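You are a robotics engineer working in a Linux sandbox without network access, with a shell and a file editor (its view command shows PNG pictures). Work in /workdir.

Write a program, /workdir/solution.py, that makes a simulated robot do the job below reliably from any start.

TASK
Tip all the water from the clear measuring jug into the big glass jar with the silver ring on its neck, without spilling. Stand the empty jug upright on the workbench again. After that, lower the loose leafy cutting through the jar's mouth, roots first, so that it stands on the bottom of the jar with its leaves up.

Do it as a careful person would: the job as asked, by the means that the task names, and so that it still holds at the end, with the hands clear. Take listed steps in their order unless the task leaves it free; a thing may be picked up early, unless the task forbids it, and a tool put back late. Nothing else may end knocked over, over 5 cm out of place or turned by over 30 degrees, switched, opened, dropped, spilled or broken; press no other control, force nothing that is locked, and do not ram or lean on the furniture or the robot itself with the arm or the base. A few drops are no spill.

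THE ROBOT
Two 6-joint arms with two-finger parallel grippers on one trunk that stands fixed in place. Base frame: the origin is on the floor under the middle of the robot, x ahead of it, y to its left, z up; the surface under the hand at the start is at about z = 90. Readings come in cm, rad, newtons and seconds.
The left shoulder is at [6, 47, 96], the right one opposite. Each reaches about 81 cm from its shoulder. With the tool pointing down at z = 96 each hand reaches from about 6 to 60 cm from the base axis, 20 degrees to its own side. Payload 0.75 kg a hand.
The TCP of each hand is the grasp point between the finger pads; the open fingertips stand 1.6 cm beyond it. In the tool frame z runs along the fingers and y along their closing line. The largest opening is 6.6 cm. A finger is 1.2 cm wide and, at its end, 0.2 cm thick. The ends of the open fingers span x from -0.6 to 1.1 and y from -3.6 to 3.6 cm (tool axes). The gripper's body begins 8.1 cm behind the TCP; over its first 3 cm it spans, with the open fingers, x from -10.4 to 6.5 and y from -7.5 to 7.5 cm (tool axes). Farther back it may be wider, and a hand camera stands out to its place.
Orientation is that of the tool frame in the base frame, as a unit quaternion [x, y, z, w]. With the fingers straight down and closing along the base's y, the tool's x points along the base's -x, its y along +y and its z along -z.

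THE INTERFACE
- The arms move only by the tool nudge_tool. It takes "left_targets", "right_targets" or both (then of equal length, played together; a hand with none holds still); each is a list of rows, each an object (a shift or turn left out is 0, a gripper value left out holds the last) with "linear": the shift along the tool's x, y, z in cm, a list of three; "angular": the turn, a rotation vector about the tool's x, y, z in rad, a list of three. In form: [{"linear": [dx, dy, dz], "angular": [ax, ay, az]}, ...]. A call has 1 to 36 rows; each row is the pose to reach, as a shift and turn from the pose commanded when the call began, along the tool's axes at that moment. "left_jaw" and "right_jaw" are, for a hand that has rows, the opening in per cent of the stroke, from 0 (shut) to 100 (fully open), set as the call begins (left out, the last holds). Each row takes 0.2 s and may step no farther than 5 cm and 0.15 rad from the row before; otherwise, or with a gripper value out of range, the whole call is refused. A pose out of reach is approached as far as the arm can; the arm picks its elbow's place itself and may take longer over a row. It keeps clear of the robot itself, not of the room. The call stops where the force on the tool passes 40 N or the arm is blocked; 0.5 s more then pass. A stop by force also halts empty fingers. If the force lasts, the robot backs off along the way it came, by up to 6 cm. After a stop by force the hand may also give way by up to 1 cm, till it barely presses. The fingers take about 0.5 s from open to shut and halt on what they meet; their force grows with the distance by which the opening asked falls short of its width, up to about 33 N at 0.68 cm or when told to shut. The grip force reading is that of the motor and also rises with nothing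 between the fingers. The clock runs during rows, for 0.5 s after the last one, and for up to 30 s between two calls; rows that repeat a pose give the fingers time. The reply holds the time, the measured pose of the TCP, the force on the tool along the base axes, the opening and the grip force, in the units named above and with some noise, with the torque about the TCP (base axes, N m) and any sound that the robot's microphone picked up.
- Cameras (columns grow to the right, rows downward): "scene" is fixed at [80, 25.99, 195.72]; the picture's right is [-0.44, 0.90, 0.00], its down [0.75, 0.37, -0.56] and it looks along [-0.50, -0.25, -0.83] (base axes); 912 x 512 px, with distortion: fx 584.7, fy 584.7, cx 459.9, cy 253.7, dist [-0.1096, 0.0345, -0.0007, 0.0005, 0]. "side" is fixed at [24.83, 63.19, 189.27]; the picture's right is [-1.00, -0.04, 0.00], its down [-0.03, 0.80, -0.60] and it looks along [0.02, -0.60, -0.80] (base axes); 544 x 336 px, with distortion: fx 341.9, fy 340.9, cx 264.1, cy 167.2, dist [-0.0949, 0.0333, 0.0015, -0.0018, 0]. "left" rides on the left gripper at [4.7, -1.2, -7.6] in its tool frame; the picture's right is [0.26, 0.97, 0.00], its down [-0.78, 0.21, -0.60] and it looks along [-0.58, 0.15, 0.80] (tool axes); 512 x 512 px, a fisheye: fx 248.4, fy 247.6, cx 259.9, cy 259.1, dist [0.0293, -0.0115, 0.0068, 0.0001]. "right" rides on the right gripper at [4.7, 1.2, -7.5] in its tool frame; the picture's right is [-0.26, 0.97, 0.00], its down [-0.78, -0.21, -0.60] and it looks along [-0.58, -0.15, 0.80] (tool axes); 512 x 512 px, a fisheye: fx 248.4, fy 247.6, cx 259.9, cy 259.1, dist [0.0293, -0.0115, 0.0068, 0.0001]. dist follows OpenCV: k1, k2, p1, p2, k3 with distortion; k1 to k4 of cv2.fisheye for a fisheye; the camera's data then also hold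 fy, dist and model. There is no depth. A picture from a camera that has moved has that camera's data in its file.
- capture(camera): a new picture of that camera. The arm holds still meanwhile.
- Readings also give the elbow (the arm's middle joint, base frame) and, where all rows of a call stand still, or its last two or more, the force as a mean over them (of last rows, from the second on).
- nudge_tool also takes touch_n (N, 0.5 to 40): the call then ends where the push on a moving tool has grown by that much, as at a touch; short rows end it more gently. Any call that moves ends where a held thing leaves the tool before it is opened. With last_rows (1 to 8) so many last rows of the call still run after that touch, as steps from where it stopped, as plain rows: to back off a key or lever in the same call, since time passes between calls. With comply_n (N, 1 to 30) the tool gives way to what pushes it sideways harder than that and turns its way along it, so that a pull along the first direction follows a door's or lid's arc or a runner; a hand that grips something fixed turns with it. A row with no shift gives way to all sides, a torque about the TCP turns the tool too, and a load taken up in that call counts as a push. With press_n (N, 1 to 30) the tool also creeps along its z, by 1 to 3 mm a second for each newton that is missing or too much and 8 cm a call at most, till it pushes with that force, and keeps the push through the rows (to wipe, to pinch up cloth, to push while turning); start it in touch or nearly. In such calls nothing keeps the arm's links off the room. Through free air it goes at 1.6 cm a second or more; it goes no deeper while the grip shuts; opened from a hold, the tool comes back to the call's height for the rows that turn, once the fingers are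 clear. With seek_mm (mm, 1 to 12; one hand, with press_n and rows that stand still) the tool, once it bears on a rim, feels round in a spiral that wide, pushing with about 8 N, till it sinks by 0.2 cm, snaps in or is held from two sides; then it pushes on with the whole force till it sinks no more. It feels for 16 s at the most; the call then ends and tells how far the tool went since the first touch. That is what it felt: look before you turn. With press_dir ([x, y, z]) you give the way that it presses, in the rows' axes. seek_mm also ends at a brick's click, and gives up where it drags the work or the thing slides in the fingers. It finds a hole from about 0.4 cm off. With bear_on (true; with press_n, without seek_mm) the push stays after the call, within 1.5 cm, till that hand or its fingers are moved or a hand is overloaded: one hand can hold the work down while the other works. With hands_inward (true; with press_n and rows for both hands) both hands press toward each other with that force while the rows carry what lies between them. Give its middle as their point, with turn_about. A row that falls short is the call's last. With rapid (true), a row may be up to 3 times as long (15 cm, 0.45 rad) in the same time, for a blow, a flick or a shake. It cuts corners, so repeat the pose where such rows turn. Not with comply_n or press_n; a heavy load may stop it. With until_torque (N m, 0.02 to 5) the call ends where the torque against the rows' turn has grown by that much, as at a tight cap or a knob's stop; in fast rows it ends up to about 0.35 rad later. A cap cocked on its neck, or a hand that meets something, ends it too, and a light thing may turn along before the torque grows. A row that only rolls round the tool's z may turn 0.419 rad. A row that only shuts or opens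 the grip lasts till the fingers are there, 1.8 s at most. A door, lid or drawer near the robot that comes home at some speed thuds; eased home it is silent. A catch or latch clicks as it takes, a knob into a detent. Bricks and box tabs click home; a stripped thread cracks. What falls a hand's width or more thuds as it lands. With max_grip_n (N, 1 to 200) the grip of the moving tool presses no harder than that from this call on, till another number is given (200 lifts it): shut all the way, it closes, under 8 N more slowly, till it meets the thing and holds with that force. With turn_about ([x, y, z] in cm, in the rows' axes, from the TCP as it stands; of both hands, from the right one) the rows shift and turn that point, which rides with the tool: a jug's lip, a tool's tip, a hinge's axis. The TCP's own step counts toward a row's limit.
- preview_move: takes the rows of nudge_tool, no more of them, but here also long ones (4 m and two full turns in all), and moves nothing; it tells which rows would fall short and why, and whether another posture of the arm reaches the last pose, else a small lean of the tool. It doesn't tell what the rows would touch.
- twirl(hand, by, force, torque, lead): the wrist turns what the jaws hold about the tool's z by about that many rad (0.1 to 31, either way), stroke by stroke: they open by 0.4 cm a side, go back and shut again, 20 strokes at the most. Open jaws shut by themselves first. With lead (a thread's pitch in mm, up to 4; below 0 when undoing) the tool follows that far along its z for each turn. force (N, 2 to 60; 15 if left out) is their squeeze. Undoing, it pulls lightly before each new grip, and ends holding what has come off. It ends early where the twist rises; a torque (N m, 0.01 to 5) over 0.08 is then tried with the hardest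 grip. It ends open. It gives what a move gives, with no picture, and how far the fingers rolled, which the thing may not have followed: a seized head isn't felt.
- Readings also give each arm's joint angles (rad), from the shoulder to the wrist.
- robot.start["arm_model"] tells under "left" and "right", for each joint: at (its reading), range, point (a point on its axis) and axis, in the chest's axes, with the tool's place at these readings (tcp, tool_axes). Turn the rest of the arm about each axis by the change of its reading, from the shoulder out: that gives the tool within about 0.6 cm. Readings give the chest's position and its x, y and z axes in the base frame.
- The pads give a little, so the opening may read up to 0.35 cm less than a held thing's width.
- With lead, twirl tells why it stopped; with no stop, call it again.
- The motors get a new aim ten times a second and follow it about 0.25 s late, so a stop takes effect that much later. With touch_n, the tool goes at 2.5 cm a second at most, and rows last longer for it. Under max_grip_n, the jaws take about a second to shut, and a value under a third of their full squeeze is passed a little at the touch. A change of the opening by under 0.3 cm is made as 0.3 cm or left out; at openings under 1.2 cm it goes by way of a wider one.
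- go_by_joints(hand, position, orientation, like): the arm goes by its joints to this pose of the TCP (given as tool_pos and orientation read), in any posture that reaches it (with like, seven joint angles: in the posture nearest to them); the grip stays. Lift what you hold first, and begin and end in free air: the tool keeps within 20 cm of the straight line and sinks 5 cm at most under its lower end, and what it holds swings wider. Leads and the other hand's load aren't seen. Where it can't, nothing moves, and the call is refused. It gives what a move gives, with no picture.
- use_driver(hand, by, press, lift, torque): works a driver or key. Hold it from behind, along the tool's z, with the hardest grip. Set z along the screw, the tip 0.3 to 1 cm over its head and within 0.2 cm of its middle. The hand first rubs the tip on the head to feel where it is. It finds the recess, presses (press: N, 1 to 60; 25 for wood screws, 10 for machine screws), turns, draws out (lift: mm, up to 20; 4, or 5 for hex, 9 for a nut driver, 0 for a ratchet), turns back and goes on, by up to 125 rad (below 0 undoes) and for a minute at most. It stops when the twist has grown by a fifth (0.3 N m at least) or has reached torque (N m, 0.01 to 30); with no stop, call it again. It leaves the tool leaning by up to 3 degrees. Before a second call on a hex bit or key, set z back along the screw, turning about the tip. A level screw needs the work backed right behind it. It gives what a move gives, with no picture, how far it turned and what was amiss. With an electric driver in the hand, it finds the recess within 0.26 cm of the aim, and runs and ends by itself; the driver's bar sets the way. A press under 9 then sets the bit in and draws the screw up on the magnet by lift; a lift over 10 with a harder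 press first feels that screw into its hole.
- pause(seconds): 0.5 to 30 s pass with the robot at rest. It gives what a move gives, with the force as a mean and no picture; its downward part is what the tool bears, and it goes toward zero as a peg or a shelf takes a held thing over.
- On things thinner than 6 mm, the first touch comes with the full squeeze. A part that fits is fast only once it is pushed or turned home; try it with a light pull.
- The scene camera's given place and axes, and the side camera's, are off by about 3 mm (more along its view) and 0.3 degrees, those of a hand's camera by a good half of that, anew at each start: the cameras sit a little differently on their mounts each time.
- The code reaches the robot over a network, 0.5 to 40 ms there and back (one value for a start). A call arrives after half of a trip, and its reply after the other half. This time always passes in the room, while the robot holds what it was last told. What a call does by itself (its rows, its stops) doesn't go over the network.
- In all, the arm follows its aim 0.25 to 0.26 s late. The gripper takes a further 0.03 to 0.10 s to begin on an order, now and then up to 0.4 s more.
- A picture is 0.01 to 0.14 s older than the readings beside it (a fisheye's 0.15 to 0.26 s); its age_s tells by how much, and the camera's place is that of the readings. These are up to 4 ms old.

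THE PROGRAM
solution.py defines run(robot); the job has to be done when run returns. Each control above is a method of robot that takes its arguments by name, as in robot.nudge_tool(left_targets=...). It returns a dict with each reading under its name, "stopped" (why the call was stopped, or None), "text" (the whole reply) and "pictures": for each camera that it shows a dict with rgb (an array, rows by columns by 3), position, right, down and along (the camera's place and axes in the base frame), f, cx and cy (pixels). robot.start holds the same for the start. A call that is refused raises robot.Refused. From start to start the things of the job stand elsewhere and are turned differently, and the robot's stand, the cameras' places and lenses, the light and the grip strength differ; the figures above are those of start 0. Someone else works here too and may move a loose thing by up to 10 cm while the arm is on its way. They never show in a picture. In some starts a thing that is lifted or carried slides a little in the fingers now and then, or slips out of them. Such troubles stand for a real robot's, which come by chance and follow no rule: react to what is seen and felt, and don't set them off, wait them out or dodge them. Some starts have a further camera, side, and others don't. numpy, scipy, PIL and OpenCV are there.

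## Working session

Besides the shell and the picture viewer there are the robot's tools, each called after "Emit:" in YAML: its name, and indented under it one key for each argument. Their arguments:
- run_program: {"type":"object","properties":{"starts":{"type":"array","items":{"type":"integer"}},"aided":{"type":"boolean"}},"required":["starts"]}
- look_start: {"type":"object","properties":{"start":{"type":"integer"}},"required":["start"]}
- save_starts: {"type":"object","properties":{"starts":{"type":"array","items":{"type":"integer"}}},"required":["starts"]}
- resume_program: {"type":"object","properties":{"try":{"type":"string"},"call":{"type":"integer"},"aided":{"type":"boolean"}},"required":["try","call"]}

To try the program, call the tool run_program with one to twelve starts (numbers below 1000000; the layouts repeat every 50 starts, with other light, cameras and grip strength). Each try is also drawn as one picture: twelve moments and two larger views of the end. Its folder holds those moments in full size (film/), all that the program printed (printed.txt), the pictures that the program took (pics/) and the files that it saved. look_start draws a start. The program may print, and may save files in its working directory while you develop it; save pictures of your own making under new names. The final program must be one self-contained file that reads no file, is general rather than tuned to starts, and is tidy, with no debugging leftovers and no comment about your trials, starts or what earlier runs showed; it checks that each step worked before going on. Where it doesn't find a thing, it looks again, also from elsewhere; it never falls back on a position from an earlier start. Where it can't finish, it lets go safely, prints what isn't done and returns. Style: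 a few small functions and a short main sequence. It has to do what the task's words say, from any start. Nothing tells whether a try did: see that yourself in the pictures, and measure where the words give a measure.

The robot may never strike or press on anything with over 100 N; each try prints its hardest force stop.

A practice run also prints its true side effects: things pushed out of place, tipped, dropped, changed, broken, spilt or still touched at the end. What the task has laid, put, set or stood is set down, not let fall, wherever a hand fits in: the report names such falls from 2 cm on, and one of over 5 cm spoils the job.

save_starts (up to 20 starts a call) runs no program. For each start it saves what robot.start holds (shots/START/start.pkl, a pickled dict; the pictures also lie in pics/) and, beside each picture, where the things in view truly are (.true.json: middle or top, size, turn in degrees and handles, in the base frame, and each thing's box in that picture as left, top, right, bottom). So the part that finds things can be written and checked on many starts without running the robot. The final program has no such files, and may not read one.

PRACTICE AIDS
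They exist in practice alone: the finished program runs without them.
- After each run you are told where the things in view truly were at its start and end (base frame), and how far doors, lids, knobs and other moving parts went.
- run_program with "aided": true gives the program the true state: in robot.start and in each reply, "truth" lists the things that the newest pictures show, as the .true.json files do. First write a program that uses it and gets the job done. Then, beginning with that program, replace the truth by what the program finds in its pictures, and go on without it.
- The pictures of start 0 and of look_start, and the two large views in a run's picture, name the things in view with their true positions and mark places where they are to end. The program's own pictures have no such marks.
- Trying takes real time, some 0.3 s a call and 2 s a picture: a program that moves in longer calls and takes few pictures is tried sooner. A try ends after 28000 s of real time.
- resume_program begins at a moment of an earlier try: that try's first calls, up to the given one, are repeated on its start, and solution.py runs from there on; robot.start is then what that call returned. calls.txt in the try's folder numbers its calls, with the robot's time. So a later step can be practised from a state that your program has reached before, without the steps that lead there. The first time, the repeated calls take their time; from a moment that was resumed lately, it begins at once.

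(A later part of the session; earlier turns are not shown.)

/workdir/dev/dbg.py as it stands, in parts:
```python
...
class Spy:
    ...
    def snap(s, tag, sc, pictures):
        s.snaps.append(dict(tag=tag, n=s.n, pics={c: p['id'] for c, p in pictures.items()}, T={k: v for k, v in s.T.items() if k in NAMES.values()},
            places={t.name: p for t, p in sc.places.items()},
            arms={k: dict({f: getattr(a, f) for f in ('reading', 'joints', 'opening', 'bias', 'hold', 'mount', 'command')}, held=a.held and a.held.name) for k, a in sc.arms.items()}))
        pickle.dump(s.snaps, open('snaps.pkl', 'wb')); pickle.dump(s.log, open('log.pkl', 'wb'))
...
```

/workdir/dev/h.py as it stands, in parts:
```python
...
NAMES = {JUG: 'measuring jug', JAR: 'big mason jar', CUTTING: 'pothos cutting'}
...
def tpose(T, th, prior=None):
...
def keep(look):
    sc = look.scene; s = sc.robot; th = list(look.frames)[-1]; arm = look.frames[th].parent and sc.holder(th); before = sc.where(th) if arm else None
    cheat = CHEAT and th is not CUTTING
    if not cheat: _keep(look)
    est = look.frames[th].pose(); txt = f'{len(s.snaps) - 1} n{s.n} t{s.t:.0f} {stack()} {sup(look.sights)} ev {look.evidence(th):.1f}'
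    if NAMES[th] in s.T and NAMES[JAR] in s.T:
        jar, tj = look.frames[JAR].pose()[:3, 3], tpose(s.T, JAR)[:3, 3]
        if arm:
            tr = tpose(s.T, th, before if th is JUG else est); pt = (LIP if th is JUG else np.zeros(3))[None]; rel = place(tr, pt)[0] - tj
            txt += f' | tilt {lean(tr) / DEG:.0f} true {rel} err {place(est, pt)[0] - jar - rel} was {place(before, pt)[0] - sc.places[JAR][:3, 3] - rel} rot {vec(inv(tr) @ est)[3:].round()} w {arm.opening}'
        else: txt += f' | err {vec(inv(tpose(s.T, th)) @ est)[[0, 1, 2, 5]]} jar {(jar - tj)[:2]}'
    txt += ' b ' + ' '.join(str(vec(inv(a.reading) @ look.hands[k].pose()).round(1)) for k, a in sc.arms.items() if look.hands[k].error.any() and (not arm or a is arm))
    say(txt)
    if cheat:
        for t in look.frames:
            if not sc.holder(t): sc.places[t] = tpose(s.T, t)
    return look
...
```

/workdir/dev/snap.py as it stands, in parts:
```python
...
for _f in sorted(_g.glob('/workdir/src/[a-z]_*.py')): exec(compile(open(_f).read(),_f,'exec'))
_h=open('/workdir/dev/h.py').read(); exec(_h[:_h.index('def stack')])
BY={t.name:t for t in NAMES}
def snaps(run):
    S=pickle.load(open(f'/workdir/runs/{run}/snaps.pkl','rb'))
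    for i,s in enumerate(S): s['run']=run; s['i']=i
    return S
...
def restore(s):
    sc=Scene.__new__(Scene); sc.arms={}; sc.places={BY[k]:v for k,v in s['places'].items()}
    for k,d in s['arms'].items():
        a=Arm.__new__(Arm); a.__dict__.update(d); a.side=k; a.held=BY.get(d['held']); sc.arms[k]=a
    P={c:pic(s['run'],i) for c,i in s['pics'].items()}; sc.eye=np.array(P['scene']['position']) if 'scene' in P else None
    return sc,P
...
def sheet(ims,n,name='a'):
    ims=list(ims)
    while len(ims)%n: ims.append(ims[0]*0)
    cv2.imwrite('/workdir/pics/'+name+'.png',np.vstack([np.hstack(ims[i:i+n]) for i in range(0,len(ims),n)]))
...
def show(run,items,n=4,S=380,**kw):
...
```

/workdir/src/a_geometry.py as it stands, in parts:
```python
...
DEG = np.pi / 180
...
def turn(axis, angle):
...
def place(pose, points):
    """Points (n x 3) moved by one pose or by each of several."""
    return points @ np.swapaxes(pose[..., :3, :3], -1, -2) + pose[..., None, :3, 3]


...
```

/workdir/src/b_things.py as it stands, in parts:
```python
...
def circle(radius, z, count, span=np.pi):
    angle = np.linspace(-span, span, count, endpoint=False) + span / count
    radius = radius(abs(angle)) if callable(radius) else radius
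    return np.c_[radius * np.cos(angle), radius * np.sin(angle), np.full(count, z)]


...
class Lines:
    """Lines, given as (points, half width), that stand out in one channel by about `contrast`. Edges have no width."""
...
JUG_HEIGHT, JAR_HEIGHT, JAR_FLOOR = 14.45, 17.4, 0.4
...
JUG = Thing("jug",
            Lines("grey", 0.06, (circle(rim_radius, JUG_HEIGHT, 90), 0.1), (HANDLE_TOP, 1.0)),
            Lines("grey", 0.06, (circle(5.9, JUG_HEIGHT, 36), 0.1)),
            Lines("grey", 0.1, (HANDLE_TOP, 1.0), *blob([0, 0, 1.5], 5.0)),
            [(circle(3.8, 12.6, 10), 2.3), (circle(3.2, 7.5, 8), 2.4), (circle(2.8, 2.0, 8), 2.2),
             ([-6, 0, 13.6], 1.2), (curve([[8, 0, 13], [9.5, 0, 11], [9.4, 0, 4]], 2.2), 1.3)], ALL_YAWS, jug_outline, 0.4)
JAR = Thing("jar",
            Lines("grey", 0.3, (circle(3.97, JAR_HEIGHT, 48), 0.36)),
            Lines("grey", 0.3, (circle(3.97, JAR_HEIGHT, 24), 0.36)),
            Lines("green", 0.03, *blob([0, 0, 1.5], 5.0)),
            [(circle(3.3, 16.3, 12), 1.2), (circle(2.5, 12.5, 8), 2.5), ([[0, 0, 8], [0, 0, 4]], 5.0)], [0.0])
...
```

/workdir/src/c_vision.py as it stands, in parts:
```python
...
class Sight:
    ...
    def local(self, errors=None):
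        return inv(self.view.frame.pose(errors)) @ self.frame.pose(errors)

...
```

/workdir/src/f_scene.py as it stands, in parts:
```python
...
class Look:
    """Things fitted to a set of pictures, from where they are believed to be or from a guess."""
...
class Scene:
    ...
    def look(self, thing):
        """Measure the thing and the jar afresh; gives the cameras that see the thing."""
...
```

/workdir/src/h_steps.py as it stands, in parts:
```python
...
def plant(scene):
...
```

```bash
cd /workdir; python - <<'E'
s=open('dev/h.py').read()
s=s.replace("if NAMES[th] in s.T and NAMES[JAR] in s.T:","if NAMES[th] in s.T and NAMES[JAR] in s.T and JAR in look.frames:")
open('dev/h.py','w').write(s)
E
cat > dev/t1.py <<'E'
exec(open('/workdir/dev/snap.py').read())
a=show('014_start26',[(0,JAR,'slr')],3,380)
b=show('014_start29',[(1,JUG,'l'),(2,JUG,'l'),(7,JUG,'l')],3,380)
c=show('014_start1',[(1,JUG,'l'),(4,JUG,'l'),(18,JUG,'r')],3,380)
sheet(a+b+c,3)
E
python dev/t1.py
```

```text
(no output)
```

View /workdir/pics/a.png

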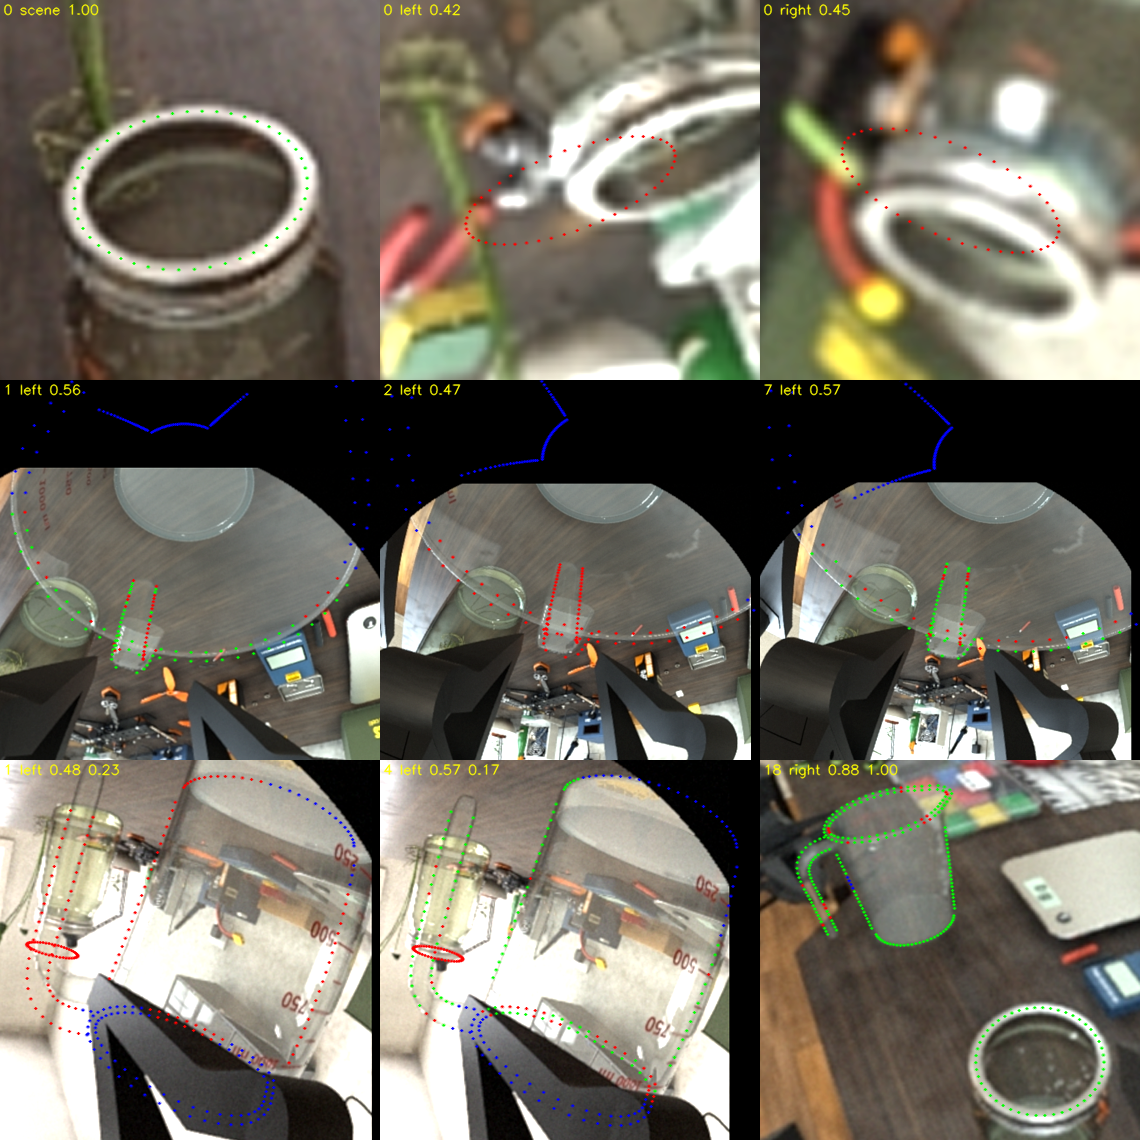

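```bash
cd /workdir; cat > dev/lg.py <<'E'
import sys,re,glob
# lg.py run : compact digest of logs
for f in sorted(glob.glob(f'/workdir/runs/{sys.argv[1]}*/log.txt')):
    L=open(f).read().split('\n'); name=f.split('/')[-2]
    num=lambda s:[float(x) for x in s.split()]
    pour=[];pl=[];own=[];notes=[];plans=[];errs=[]
    for l in L:
        m=re.search(r'tilt (\d+) true \[(.*?)\] err \[(.*?)\] was \[(.*?)\]',l)
        if m:
            t=int(m[1]); r=num(m[2]); e=num(m[3])
            if ' pour ' in l and t>42: pour.append(f'{t}:{(r[0]**2+r[1]**2)**.5:.1f}/{r[2]-17.4:.1f}'); errs.append((e[0]**2+e[1]**2)**.5)
            if re.search(r' plant(>set_down)? ',l): pl.append(f'{(r[0]**2+r[1]**2)**.5:.1f}/{r[2]:.1f}')
        if l.startswith('  plan'): plans.append(re.sub(r'array\(|\)|\s+|\(|\'','',l.replace('plan','')).replace('0.0','0')[:60])
        if '!!' in l: notes.append(l.strip()[:170])
    print(name, L[-2][:30] if len(L)>1 else ''); print('  plans',' '.join(plans)); print('  pour',' '.join(pour),'maxerr %.1f'%max(errs,default=0),'| plant',' '.join(pl))
    for n in notes[:int(sys.argv[2]) if len(sys.argv)>2 else 6]: print('  ',n)
    p=open(f.replace('log.txt','printed.txt')).read().strip()
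    if p: print('  PRINT',p[:400].replace('\n',' // '))
E
python dev/lg.py 014; tail -22 runs/014_start0/log.txt | cut -c1-260 | head -8
```

```text
014_start0 end 209 t 310.5 real 481 [([30
  plans jug0.15left,[9.5,0.6,8.61],55,76 jug0.72left,[9.68,0.76,7.98],54,66 cutting0.18right,[-9.,-2.65,20.4],5,67 cutting0.98right,[-8.64,-2.63,20.34],5,66
  pour 45:1.6/4.2 58:0.8/3.1 71:0.9/2.5 85:1.4/2.2 101:0.7/2.3 maxerr 0.6 | plant 0.4/19.0 0.3/14.7 1.0/8.5 0.2/4.5
   !! moved 26 measuring jug [28.4, 35.5, 97.2] 92.0 -> [29.4, 34.8, 97.2] 88.0 tilt 0
   !! moved 27 measuring jug [29.4, 34.8, 97.2] 88.0 -> [29.7, 35.3, 97.3] 91.0 tilt 0
   !! moved 117 measuring jug [28.4, 35.0, 97.7] 88.0 -> [28.7, 34.1, 97.8] 81.0 tilt 11
   !! moved 118 measuring jug [28.7, 34.1, 97.8] 81.0 -> [30.1, 33.0, 97.3] 80.0 tilt 0
014_start1 end 232 t 405.1 real 581 [([46
  plans jug0.12left,[9.5,-0.6,9.7],5,-169 jug07left,[9.5,-0.6,9.7],5,-169 jug0.29left,[9.51,-0.12,9.81],7,-170 cutting0.3right,[-0.1,-0.55,21.],12,-79 cutting0.7right,[-0.44,-0.33,20.89],12,-83
  pour 45:1.9/4.1 58:1.0/3.2 69:0.8/2.3 81:1.0/2.3 103:1.0/1.7 maxerr 0.4 | plant 0.5/19.0 0.5/14.3 0.1/7.4 0.3/4.3
   !! call 61 nudge_tool pour>fetch ['left hand out of reach, approached as far as the arm can: row 8 (row 8: joint 4 at its end (1 is at the shoulder); short by 1.6 cm and 
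   !! moved 170 pothos cutting [43.4, -24.0, 103.9] -78.0 -> [43.1, -23.7, 104.6] -80.0 tilt 5
   !! moved 222 pothos cutting [45.5, -0.4, 104.3] -81.0 -> [45.7, -0.1, 104.3] -82.0 tilt 1
   !! moved 223 pothos cutting [45.7, -0.1, 104.3] -82.0 -> [46.0, -0.2, 104.3] -97.0 tilt 3
   !! moved 224 pothos cutting [46.0, -0.2, 104.3] -97.0 -> [46.6, -0.4, 104.3] -96.0 tilt 0
  PRINT pour: the jug is not where it was
014_start29 end 271 t 460.8 real 701 [([37
  plans jug00 jug0.36left,[9.1,0.,12.4],60,-94 jug00 jug0.23left,[9.1,0.,12.4],60,-95 jug0.64left,[9.5,-0.6,9.44],35,-152 jug0.65left,[9.78,-03,9.76],35,-148 cutting0.57right,[-0.1,-0.55,21.],12,-170 cutting0.89right,[-0.43,-0.59,21.03],14,-133
  pour 46:1.8/3.3 58:0.9/3.4 75:0.8/2.6 83:1.5/2.7 104:0.8/2.2 maxerr 0.6 | plant 0.5/19.5 0.6/13.7 0.8/7.1 0.7/2.3
   !! moved 52 measuring jug [38.4, 14.1, 97.2] -59.0 -> [38.6, 14.4, 97.3] -60.0 tilt 0
  PRINT pour: the jug is not where it was
014_start6 end 215 t 323.8 real 467 [([44
  plans jug0.36left,[9.5,-0.6,9.03],45,-158 jug0.59left,[9.6,-0.55,8.82],46,-155 cutting0.65right,[-0.1,-0.55,21.],12,-150 cutting0.94right,[-0.43,-0.85,20.79],13,-170
  pour 47:1.4/5.0 58:0.8/4.2 69:1.1/3.4 82:0.7/2.9 103:1.4/3.3 maxerr 0.5 | plant 0.3/18.4 0.3/14.3 0.9/8.1 0.6/4.4
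   !! moved 28 measuring jug [44.2, 21.7, 97.2] -69.0 -> [45.0, 22.7, 97.3] -62.0 tilt 0
   !! moved 30 measuring jug [45.0, 22.7, 97.2] -62.0 -> [45.3, 22.2, 97.2] -62.0 tilt 0
   !! moved 122 measuring jug [44.7, 21.5, 97.6] -70.0 -> [44.8, 21.4, 97.3] -70.0 tilt 0
   !! moved 158 pothos cutting [43.0, -19.9, 103.9] 170.0 -> [42.9, -21.5, 104.1] 145.0 tilt 2
014_start9 end 247 t 395.8 real 558 [([37
  plans jug0.78left,[9.5,0.6,9.03],45,68 jug0.93left,[9.56,0.62,8.71],44,59 cutting06left,[-9.,-2.65,20.4],35,-80 cutting0.15right,[-0.1,-0.55,21.],22,-45 cutting0.31left,[-9.,-2.65,20.4],-10,-29 cutting0.97left,[-8.62,-2.71,20.57],-8,-29
  pour 47:2.0/4.2 56:0.7/3.5 67:0.8/3.2 81:0.7/2.8 102:0.3/2.7 maxerr 1.3 | plant 0.1/18.8 0.3/14.8 0.3/7.0 0.2/2.4
   !! moved 35 measuring jug [37.1, 33.8, 97.2] -5.0 -> [37.3, 33.6, 97.2] -5.0 tilt 0
   !! moved 156 pothos cutting [31.6, -17.2, 103.9] -80.0 -> [32.1, -16.7, 104.2] -86.0 tilt 2
   !! moved 160 pothos cutting [30.3, -18.9, 104.4] -59.0 -> [29.8, -18.8, 103.9] -59.0 tilt 0
14 n100 t154 pour jar/s:0.98*1.0 jar/r:0.93*0.8 jug/s:0.59*0.9 jug/l:0.78*0.2 jug/r:0.63*0.5 ev 0.8 | tilt 101 true [ 0.54  0.42 19.69] err [ 0.31 -0.37 -0.18] was [-0.28  0.65 -0.14] rot [-0. -0.  2.] w 0.92 b [-0.3  0.  -0.5 -0.7  0.  -4.3]
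15 n112 t176 stand_jug>set_down jar/s:1.00*1.0 jar/r:1.00*1.0 jug/s:0.87*1.0 jug/l:0.87*0.2 jug/r:0.72*1.0 ev 2.5 | tilt 0 true [-10.34  17.19  15.97] err [0.64 0.02 0.56] was [ 0.45 -0.19  0.81] rot [0. 0. 0.] w 0.92 b [-0.4  0.3 -0.  -1.2  0.5 -5.5]
  !! moved 117 measuring jug [28.4, 35.0, 97.7] 88.0 -> [28.7, 34.1, 97.8] 81.0 tilt 11
  !! moved 118 measuring jug [28.7, 34.1, 97.8] 81.0 -> [30.1, 33.0, 97.3] 80.0 tilt 0
16 n127 t202 stand_jug jar/s:1.00*1.0 jar/l:1.00*1.0 jar/r:0.41*1.0 jug/s:0.83*1.0 jug/l:0.87*0.9 jug/r:0.71*1.0 ev 3.4 | err [ 0.11  0.04 -0.02  0.55] jar [-0.22  0.03] b [ 0.  -0.1 -0.2 -1.1 -1.4 -1.3] [ 0.5  0.2  0.5 -0.4  4.   2.2]
17 n131 t205 plant>survey jar/s:1.00*1.0 jar/l:1.00*1.0 jar/r:0.52*1.0 ev 5.0 | err [-0.22 -0.48  0.    0.22] jar [-0.22 -0.48] b [-0.2 -0.1 -0.2 -0.5 -1.7 -1.5] [ 0.7  0.2  0.3 -0.7  4.6  2.4]
17 n131 t205 plant>survey jar/s:1.00*1.0 jar/l:1.00*1.0 jar/r:0.51*1.0 cut/s:0.97*1.0 cut/r:0.99*0.9 ev 3.2 | err [-0.41  0.23  0.   -0.47] jar [-0.42  0.07] b [-0.1 -0.  -0.2 -0.5 -1.4 -1.5] [ 1.   0.2  0.2 -2.2  4.   3. ]
  plan cutting 0.18 ('right', array([-9.  , -2.65, 20.4 ]), 5, 67)
```

```bash
cd /workdir; head -12 runs/014_start0/log.txt | cut -c1-260; cat dev/f1.py; python dev/f1.py 014_start0 left 12 32;  python dev/f1.py 014_start0 left 106 122
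```

```text
0 n8 t13 pour>survey jar/s:1.00*1.0 jar/l:1.00*1.0 jar/r:0.55*1.0 ev 5.0 | err [-0.45 -0.12  0.    0.41] jar [-0.45 -0.12] b [-0.2  0.1 -0.1 -0.4 -1.4 -0.9] [ 0.9  0.1  0.1 -0.9  4.5  2.3]
0 n8 t13 pour>survey jar/s:1.00*1.0 jar/l:1.00*1.0 jar/r:0.51*1.0 jug/s:0.89*1.0 jug/l:0.93*0.7 jug/r:0.54*0.9 ev 3.0 | err [-0.16 -0.01 -0.02 -0.04] jar [-0.18 -0.25] b [-0.3 -0.1 -0.3 -1.  -1.3 -1. ] [ 0.5  0.3  0.4 -2.3  4.3  3.8]
0 n8 t13 pour>survey jar/s:1.00*1.0 jar/l:0.99*1.0 jar/r:0.48*1.0 cut/s:0.98*1.0 cut/l:0.82*1.0 cut/r:1.00*0.9 ev 4.3 | err [-0.57  0.23  0.02 -0.37] jar [-0.58 -0.01] b [-0.2 -0.  -0.4  0.3 -1.3 -1.6] [ 1.   0.2  0.2 -2.5  4.3  3.2]
  plan jug 0.15 ('left', array([9.5 , 0.6 , 8.61]), 55, 76)
1 n14 t49 pour>fetch>grip jar/s:1.00*1.0 jar/r:0.55*1.0 jug/s:0.94*1.0 jug/l:0.74*0.6 jug/r:0.49*0.9 ev 2.0 | err [-0.02 -0.32  0.05 -1.35] jar [ 0.   -0.08] b [ 0.2 -0.1 -0.5  0.7 -0.6 -2.1] [ 0.9  0.2  0.2 -2.4  4.3  3.6]
2 n20 t55 pour>fetch>grip jar/s:1.00*1.0 jar/r:0.55*1.0 jug/s:0.91*1.0 jug/l:0.76*0.4 jug/r:0.66*0.9 ev 2.4 | err [-0.29 -0.37  0.05 -2.24] jar [ 0.11 -0.29] b [ 0.1 -0.2 -0.7  0.3 -1.6 -2.9] [ 0.5  0.3  0.6 -2.1  4.4  3.9]
3 n25 t59 pour>fetch>grip jar/s:1.00*1.0 jar/r:0.55*1.0 jug/s:0.86*1.0 jug/l:0.79*0.4 jug/r:0.64*0.8 ev 2.3 | err [-0.05 -0.24 -0.01 -1.94] jar [ 0.05 -0.11] b [ 0.3 -0.2 -1.  -1.1 -1.2 -3.6] [ 0.3  0.2  0.9 -1.4  4.1  3.3]
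  !! moved 26 measuring jug [28.4, 35.5, 97.2] 92.0 -> [29.4, 34.8, 97.2] 88.0 tilt 0
  !! moved 27 measuring jug [29.4, 34.8, 97.2] 88.0 -> [29.7, 35.3, 97.3] 91.0 tilt 0
4 n32 t67 pour>fetch jar/s:1.00*1.0 jar/r:0.51*1.0 jug/s:0.95*0.9 jug/l:0.72*0.2 jug/r:0.67*0.9 ev 2.1 | tilt 4 true [-9.2  16.88 18.06] err [0.09 0.33 0.04] was [-0.52  0.77  0.49] rot [ 3. -2. -2.] w 0.96 b [ 0.2  0.  -0.9 -0.9  1.  -1.6]
  plan jug 0.72 ('left', array([9.68, 0.76, 7.98]), 54, 66)
5 n39 t79 pour>fetch jar/s:1.00*1.0 jar/r:1.00*1.0 jug/s:0.91*1.0 jug/l:0.79*0.2 jug/r:0.69*1.0 ev 2.6 | tilt 4 true [-8.88 16.95 18.56] err [0.12 0.09 0.36] was [-0.13 -0.14 -0.08] rot [ 1. -1. -2.] w 0.96 b [ 0.1  0.2 -0.9 -0.3  0.5 -2.7]
exec(open('/workdir/dev/snap.py').read())
run,side,a,b=sys.argv[1],sys.argv[2],int(sys.argv[3]),int(sys.argv[4])
L=pickle.load(open(f'/workdir/runs/{run}/log.pkl','rb'))
for n,(k,arg,r) in enumerate(L,1):
    if a<=n<=b and k!='capture':
        j=np.delete(r[side+'_joint angles'],2)*JOINT_SIGN[side]
        print(n,k,[x for x in arg],len(arg.get(side+'_targets',[])),'t',r['t'],np.array(r[side+'_tool_pos']),'F',np.array(r[side+'_ft_force']),'M',np.array(r[side+'_moment']),'j',j,'e %.2f'%ease_of(j),'w',r[side+'_grip_width'],r[side+'_gripper_force'])
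15 nudge_tool ['left_targets'] 5 t 52.9 [ 26.24  43.83 101.75] F [-4.6 -1.3  8.1] M [0.22 0.31 0.1 ] j [-0.37 -0.94  2.52  0.27  0.99 -0.45] e 0.57 w 3.12 0.1
16 nudge_tool ['left_targets'] 3 t 54.0 [ 26.33  43.79 101.29] F [-4.6 -0.6  8.2] M [0.14 0.36 0.11] j [-0.37 -0.92  2.53  0.27  0.99 -0.43] e 0.61 w 3.12 0.0
17 pause ['seconds'] 0 t 55.0 [ 26.33  43.79 101.24] F [-3.9 -0.1  7.2] M [0.11 0.35 0.1 ] j [-0.37 -0.92  2.53  0.27  0.99 -0.43] e 0.62 w 3.12 0.0
21 nudge_tool ['left_targets'] 3 t 58.0 [ 27.05  43.67 100.55] F [-4.6 -1.1  7.7] M [0.11 0.33 0.09] j [-0.34 -0.88  2.53  0.24  0.94 -0.37] e 0.77 w 3.08 0.1
22 pause ['seconds'] 0 t 59.0 [ 27.04  43.68 100.51] F [-5.6  0.1  7.5] M [0.06 0.34 0.11] j [-0.34 -0.88  2.53  0.24  0.94 -0.37] e 0.77 w 3.08 0.0
26 nudge_tool ['left_targets'] 5 t 62.3 [29.16 43.46 97.8 ] F [-4.5 -1.2 10. ] M [ 0.01  0.3  -0.06] j [-0.26 -0.77  2.58  0.18  0.76 -0.28] e 1.08 w 3.12 0.0
27 nudge_tool ['left_targets', 'left_jaw'] 5 t 64.1 [29.2  43.43 97.76] F [-2.5  1.1 10.5] M [-0.37  0.56 -0.09] j [-0.25 -0.77  2.58  0.17  0.76 -0.27] e 1.09 w 0.96 33.2
28 nudge_tool ['left_targets'] 6 t 65.8 [ 28.31  43.76 102.27] F [  5.2   0.8 -13.1] M [ 0.22 -0.32 -0.03] j [-0.28 -0.81  2.44  0.18  1.   -0.28] e 1.08 w 0.96 33.1
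29 pause ['seconds'] 0 t 66.9 [ 28.32  43.75 102.32] F [  4.2   0.4 -12.7] M [ 0.22 -0.35 -0.04] j [-0.28 -0.81  2.43  0.18  1.   -0.28] e 1.07 w 0.96 32.8
106 nudge_tool ['left_targets'] 10 t 171.1 [ 38.01  41.79 108.  ] F [12.5 -2.8  3.3] M [ 0.13 -0.38 -0.03] j [-0.13 -0.53  2.15 -0.06  0.85  0.18] e 2.32 w 0.92 33.3
107 nudge_tool ['left_targets'] 9 t 173.6 [ 27.55  43.9  106.2 ] F [ 9.8 -1.6  5.1] M [ 0.08 -0.27 -0.05] j [-0.23 -0.93  2.4   0.11  1.   -0.2 ] e 0.55 w 0.92 33.1
108 nudge_tool ['left_targets'] 6 t 175.4 [ 27.99  43.75 100.7 ] F [-4.2  0.2  6.5] M [ 0.21  0.45 -0.02] j [-0.19 -0.92  2.58  0.07  0.8  -0.14] e 0.62 w 0.92 33.0
109 pause ['seconds'] 0 t 176.4 [ 27.98  43.74 100.61] F [-2.8 -1.1  6.6] M [ 0.28  0.4  -0.02] j [-0.19 -0.92  2.58  0.07  0.8  -0.14] e 0.62 w 0.92 33.7
113 nudge_tool ['left_targets'] 4 t 179.1 [27.96 43.63 99.73] F [-3.8  2.9  6.7] M [0.18 0.41 0.02] j [-0.22 -0.91  2.61  0.11  0.77 -0.21] e 0.62 w 0.92 33.1
114 nudge_tool ['left_targets'] 6 t 180.9 [28.39 43.67 98.93] F [ 3.5  5.  23.8] M [-0.27  0.39 -0.02] j [-0.25 -0.91  2.65  0.18  0.7  -0.29] e 0.60 w 0.92 33.3
115 nudge_tool ['left_targets'] 4 t 182.2 [28.4  43.72 98.82] F [ 3.2 10.2 30.3] M [-0.45 -0.19  0.08] j [-0.24 -0.91  2.65  0.16  0.69 -0.27] e 0.60 w 0.92 32.9
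116 nudge_tool ['left_targets'] 4 t 183.6 [27.85 43.32 98.04] F [-7.   5.3 25.2] M [-0.67 -0.91  0.15] j [-0.25 -0.91  2.67  0.14  0.7  -0.27] e 0.59 w 1.08 33.0
117 nudge_tool ['left_targets', 'left_jaw'] 5 t 185.3 [27.23 43.04 96.98] F [-7.3  4.  20.1] M [-1.16  0.28 -0.39] j [-0.25 -0.9   2.68  0.1   0.71 -0.24] e 0.60 w 3.08 0.1
118 nudge_tool ['left_targets'] 4 t 186.7 [26.36 43.64 97.3 ] F [  5.1   0.8 -11. ] M [-0.21 -0.29 -0.04] j [-0.26 -0.93  2.67  0.14  0.79 -0.24] e 0.52 w 3.08 0.0
119 nudge_tool ['left_targets'] 5 t 188.2 [ 25.56  43.5  100.74] F [ 4.3  1.8 -9. ] M [-0.16 -0.32 -0.1 ] j [-0.31 -1.04  2.62  0.17  0.88 -0.32] e 0.20 w 3.08 0.0
120 nudge_tool ['left_targets'] 5 t 189.8 [ 23.59  43.59 103.56] F [ 3.4  2.3 -9.2] M [-0.19 -0.29 -0.13] j [-0.4  -1.11  2.54  0.21  1.06 -0.39] e -0.11 w 3.08 0.0
121 nudge_tool ['left_targets'] 15 t 193.4 [ 22.43  38.06 124.56] F [ -4.4   4.7 -16.1] M [-0.15 -0.3   0.06] j [-0.52 -0.6   1.49  0.02  1.87  0.98] e 0.87 w 3.08 0.0
122 nudge_tool ['right_targets'] 0 t 197.1 [ 22.45  37.97 124.68] F [ -3.4   3.9 -11.7] M [-0.14 -0.29  0.08] j [-0.52 -0.59  1.48  0.02  1.88  0.98] e 0.90 w 3.08 0.1
```

```bash
cd /workdir; cat > dev/t1.py <<'E'
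exec(open('/workdir/dev/snap.py').read())
a=show('014_start0',[(3,JUG,'slr'),(4,JUG,'slr'),(15,JUG,'slr')],3,380)
E
python dev/t1.py
```

```text
(no output)
```

View /workdir/pics/a.png

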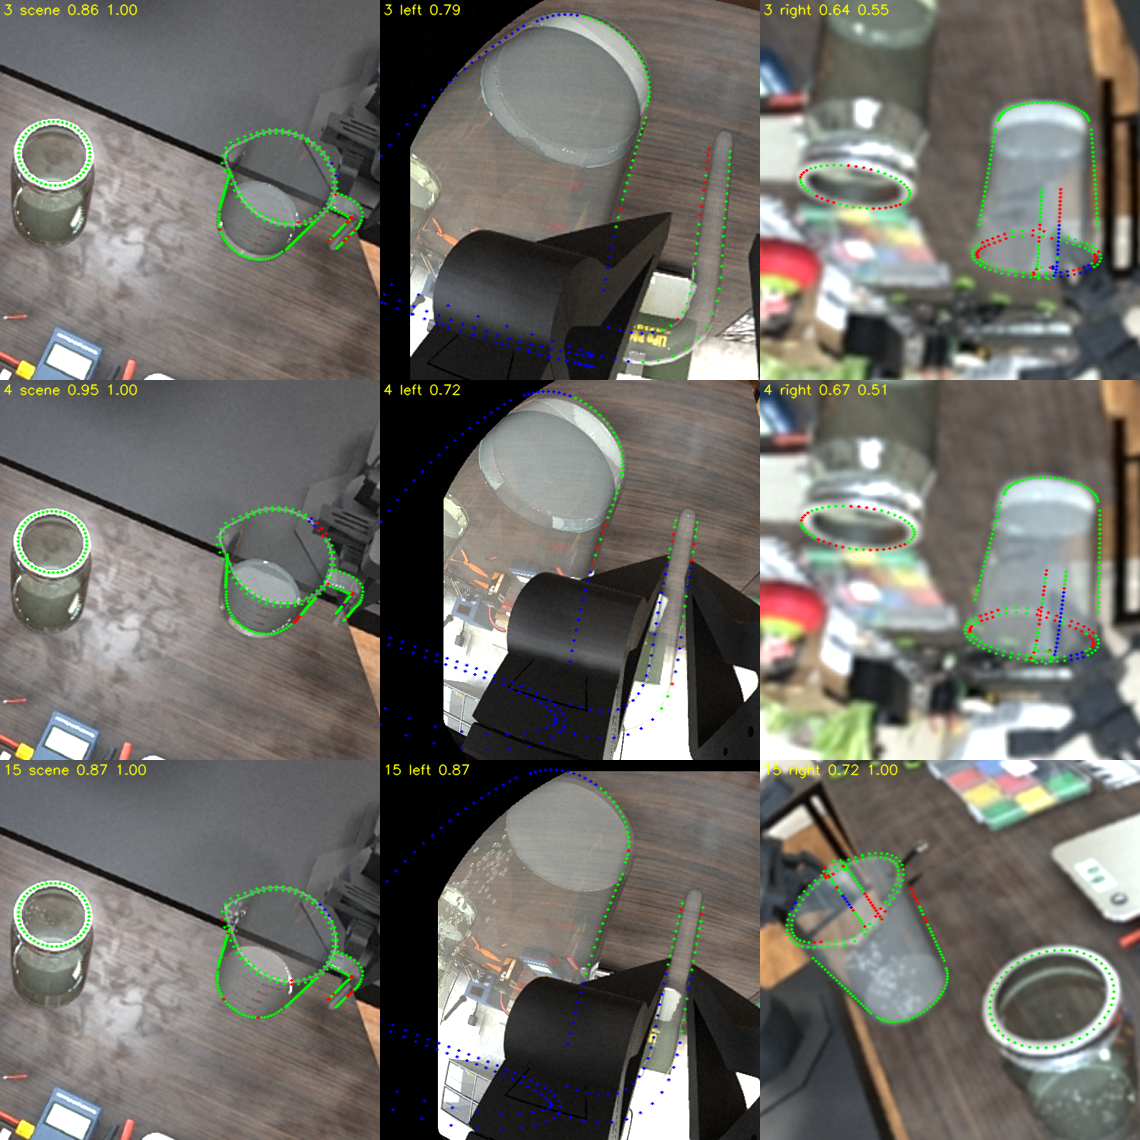

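```bash
cd /workdir; cat dev/ev.py; cat dev/sub.py; ls runs | tr '\n' ' '; ls shots | tr '\n' ' '; nproc
```

```text
# offline evaluation: replays looks; held things carry estimates on from look to look
exec(open('/workdir/dev/snap.py').read())
from multiprocessing import Pool
def thing_of(s):
    t=s['tag']
    if 'survey' in t: return None
    for a in s['arms'].values():
        if a['held']: return BY[a['held']]
    return CUTTING if t.startswith('plant') else JUG if t.startswith('pour') else None
def one(run):
    out=[]; prev=None
    for s in snaps(run):
        th=thing_of(s)
        if th is None: prev=None; continue
        sc,P=restore(s); arm=sc.holder(th)
        if prev and (arm or not prev.holder(th)) and th in prev.places and (arm or norm(prev.places[th][:3,3]-sc.places[th][:3,3])<2):
            for k,a in sc.arms.items(): a.bias=prev.arms[k].bias
            sc.places=dict(prev.places)
            if arm and prev.holder(th): arm.hold=prev.holder(th).hold
        before=sc.where(th); t=time.time(); L=Look(sc,P,[JAR,th]).keep(); t=time.time()-t; prev=sc
        est=L.frames[th].pose(); jar=L.frames[JAR].pose()[:3,3]; tj=tpose(s['T'],JAR)[:3,3]
        own=arm.side if arm else min(sc.arms,key=lambda k:norm(sc.arms[k].reading[:3,3]-est[:3,3]-[0,0,12]))
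        tr=tpose(s['T'],th,(before if th is JUG else est) if arm else None); pt=(LIP if th is JUG and arm else np.zeros(3))[None]
        rel=place(tr,pt)[0]-tj; err=place(est,pt)[0]-jar-rel
        oth='left' if own=='right' else 'right'
        out.append(dict(run=run,i=s['i'],th=th.name,held=bool(arm),near=norm(rel[:2])<11,err=err,rot=vec(inv(tr)@est)[3:],tilt=lean(tr)/DEG,t=t,sup=[(L.sights[th,c].support,L.sights[th,c].shown) for c in (own,oth,'scene')],jar=[(L.sights[JAR,c].support,L.sights[JAR,c].shown) for c in (own,oth,'scene')]))
    return out
def report(R,worst=6):
    for th in ('jug','cutting'):
        for held,near in ((False,None),(True,False),(True,True)):
            X=[r for r in R if r['th']==th and r['held']==held and near in (None,r['near'])]
            if not X: continue
            e=np.array([r['err'] for r in X]); S=np.array([r['sup'] for r in X])
            print(th,'held' if held else 'standing','near' if near else '',len(X),'xy',np.percentile(norm(e[:,:2],axis=1),[50,90,100]),'z',np.percentile(e[:,2],[0,50,100]),'sup',*[np.percentile(S[S[:,k,1]>.2,k,0],[0,10,50]) for k in range(3)],'t %.1f'%np.mean([r['t'] for r in X]))
    for r in sorted([r for r in R if r['held'] and r['near']],key=lambda r:-norm(r['err'][:2]))[:worst]: print(line_of(r))
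def line_of(r): return f"{r['run']} {r['i']} {r['th']} {r['held']} tilt {r['tilt']:.0f} err {r['err']} rot {r['rot'].round()} "+' '.join('%.2f*%.1f'%x for x in r['sup'])+' J '+' '.join('%.2f*%.1f'%x for x in r['jar'])
if __name__=='__main__':
    runs=sorted(f.split('/')[-2] for a in sys.argv[1:] for f in _g.glob(f'/workdir/runs/{a}*/snaps.pkl'))
    with Pool(2) as p: R=sum(p.map(one,runs,1),[])
    pickle.dump(R,open('/workdir/dev/ev.pkl','wb')); report(R)
def sub(p,a,b):
    p='/workdir/src/'+[f for f in __import__('os').listdir('/workdir/src') if f.startswith(p)][0]
    s=open(p).read(); assert s.count(a)==1,(p,a,s.count(a)); open(p,'w').write(s.replace(a,b))
003_start0 004_start13 005_start4 006_start4 007_start18 008_start13 008_start7 009_start12 009_start21 009_start3 009_start9 010_start21 011_start21 012_start3 013_start0 013_start1 013_start26 013_start29 013_start6 013_start9 014_start0 014_start1 014_start26 014_start29 014_start6 014_start9 0 1 10 11 12 13 14 15 16 17 18 19 2 20 21 22 23 24 25 26 27 28 29 3 4 5 6 7 8 9 2
```

```bash
cd /workdir; cp -r src src_v3; cat > dev/evj.py <<'E'
# jar supports in all snaps, plus survey errors
exec(open('/workdir/dev/snap.py').read())
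from multiprocessing import Pool
exec(sys.argv[1])
def one(run):
    out=[]
    for s in snaps(run):
        if 'survey' not in s['tag'] and s['i']%3: continue
        if NAMES[JAR] not in s['T']: continue
        sc,P=restore(s); sc.places[JAR]=tpose(s['T'],JAR)
        L=Look(sc,P,[JAR])
        for c in P:
            x=L.sights[JAR,c]
            if x.shown>.8:
                eye=inv(x.local())[:3,3]-[0,0,JAR_HEIGHT]; out.append((c=='scene',np.arctan2(eye[2],norm(eye[:2]))/DEG,norm(eye),x.support))
    return out
runs=sorted(f.split('/')[-2] for a in ('013','014') for f in _g.glob(f'/workdir/runs/{a}*/snaps.pkl'))
with Pool(2) as p: R=np.array(sum(p.map(one,runs,1),[]))
print('scene',np.percentile(R[R[:,0]==1,3],[0,10,30,50]))
for lo,hi in (-90,10),(10,22),(22,30),(30,40),(40,90):
    X=R[(R[:,0]==0)&(R[:,1]>lo)&(R[:,1]<=hi)]
    if len(X): print(lo,hi,len(X),'dist %.0f'%X[:,2].mean(),np.percentile(X[:,3],[0,10,30,50,90]))
E
time python dev/evj.py "pass"
for p in "0.3,0.36,0.0" "0.2,0.36,0.0" "0.2,0.25,0.0"; do echo $p; python dev/evj.py "
C,W,A=$p
def jo(eye):
    ring=circle(3.97,JAR_HEIGHT,48); across=np.cross(np.gradient(ring,axis=0),ring-eye)
    return Lines('grey',C,(ring,A+W*norm(across[:,:2],axis=1)/norm(across,axis=1)))
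JAR.outline=jo"; done
```

```text
scene [0.53 0.91 0.93 1.  ]
-90 10 5 dist 47 [0.18 0.19 0.19 0.2  0.43]
10 22 27 dist 61 [0.21 0.24 0.29 0.43 0.61]
22 30 86 dist 53 [0.19 0.43 0.53 0.61 0.9 ]
30 40 18 dist 41 [0.5  0.67 0.87 0.97 1.  ]
40 90 57 dist 35 [0.57 0.7  0.91 0.97 1.  ]
0.3,0.36,0.0
scene [0.58 0.93 0.96 1.  ]
-90 10 5 dist 47 [0.2  0.2  0.22 0.24 0.36]
10 22 30 dist 58 [0.21 0.3  0.34 0.46 0.77]
22 30 83 dist 54 [0.18 0.52 0.58 0.65 0.93]
30 40 19 dist 41 [0.59 0.66 0.92 0.98 1.  ]
40 90 57 dist 35 [0.61 0.73 0.92 0.97 1.  ]
0.2,0.36,0.0
scene [0.73 0.95 0.98 1.  ]
-90 10 4 dist 45 [0.16 0.17 0.21 0.25 0.29]
10 22 29 dist 58 [0.26 0.33 0.38 0.43 0.68]
22 30 84 dist 54 [0.35 0.5  0.62 0.7  0.97]
30 40 19 dist 41 [0.69 0.75 0.94 0.99 1.  ]
40 90 57 dist 35 [0.68 0.82 0.96 0.99 1.  ]
0.2,0.25,0.0
scene [0.72 0.96 0.99 1.  ]
-90 10 4 dist 45 [0.15 0.17 0.22 0.25 0.29]
10 22 29 dist 59 [0.28 0.33 0.4  0.43 0.76]
22 30 84 dist 54 [0.33 0.49 0.65 0.72 0.97]
30 40 19 dist 41 [0.69 0.71 0.95 1.   1.  ]
40 90 57 dist 35 [0.68 0.81 0.96 0.99 1.  ]
real	1m6.157s
user	2m7.321s
sys	0m1.626s
```

```bash
cd /workdir; cat > dev/jo.py <<'E'
def flanks_and_foot(eye, radius, heights, foot, z0=0.1):
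    facing = np.arctan2(eye[1], eye[0])
    spread = np.arccos(np.clip(radius(eye[2]) / np.hypot(*eye[:2]), -0.9, 0.9))
    side = np.c_[radius(heights), 0 * heights, heights]
    sides = [(place(pose, side), 0) for pose in turn("z", facing + np.array([-spread, spread]))]
    return sides+[(place(turn("z", facing), circle(foot, z0, 16, spread)),0)]
RR,RF,ZF,CC=5.0,4.8,0.3,0.1
def jo(eye):
    return Lines('grey',CC,(circle(3.62,JAR_HEIGHT,32),0),(circle(4.33,JAR_HEIGHT-.05,32),0),*flanks_and_foot(eye,lambda z:RR+0*z,np.linspace(1.5,11,12),RF,ZF))
E
cat > dev/t1.py <<'E'
exec(open('/workdir/dev/snap.py').read())
exec(open('/workdir/dev/jo.py').read()); JAR.outline=jo
a=show('014_start26',[(0,JAR,'slr')],3,380)
b=show('014_start0',[(0,JAR,'slr')],3,380)
c=show('014_start1',[(0,JAR,'sl'),(9,JAR,'r')],3,380)
sheet(a+b+c,3)
E
python dev/t1.py
```

```text
(no output)
```

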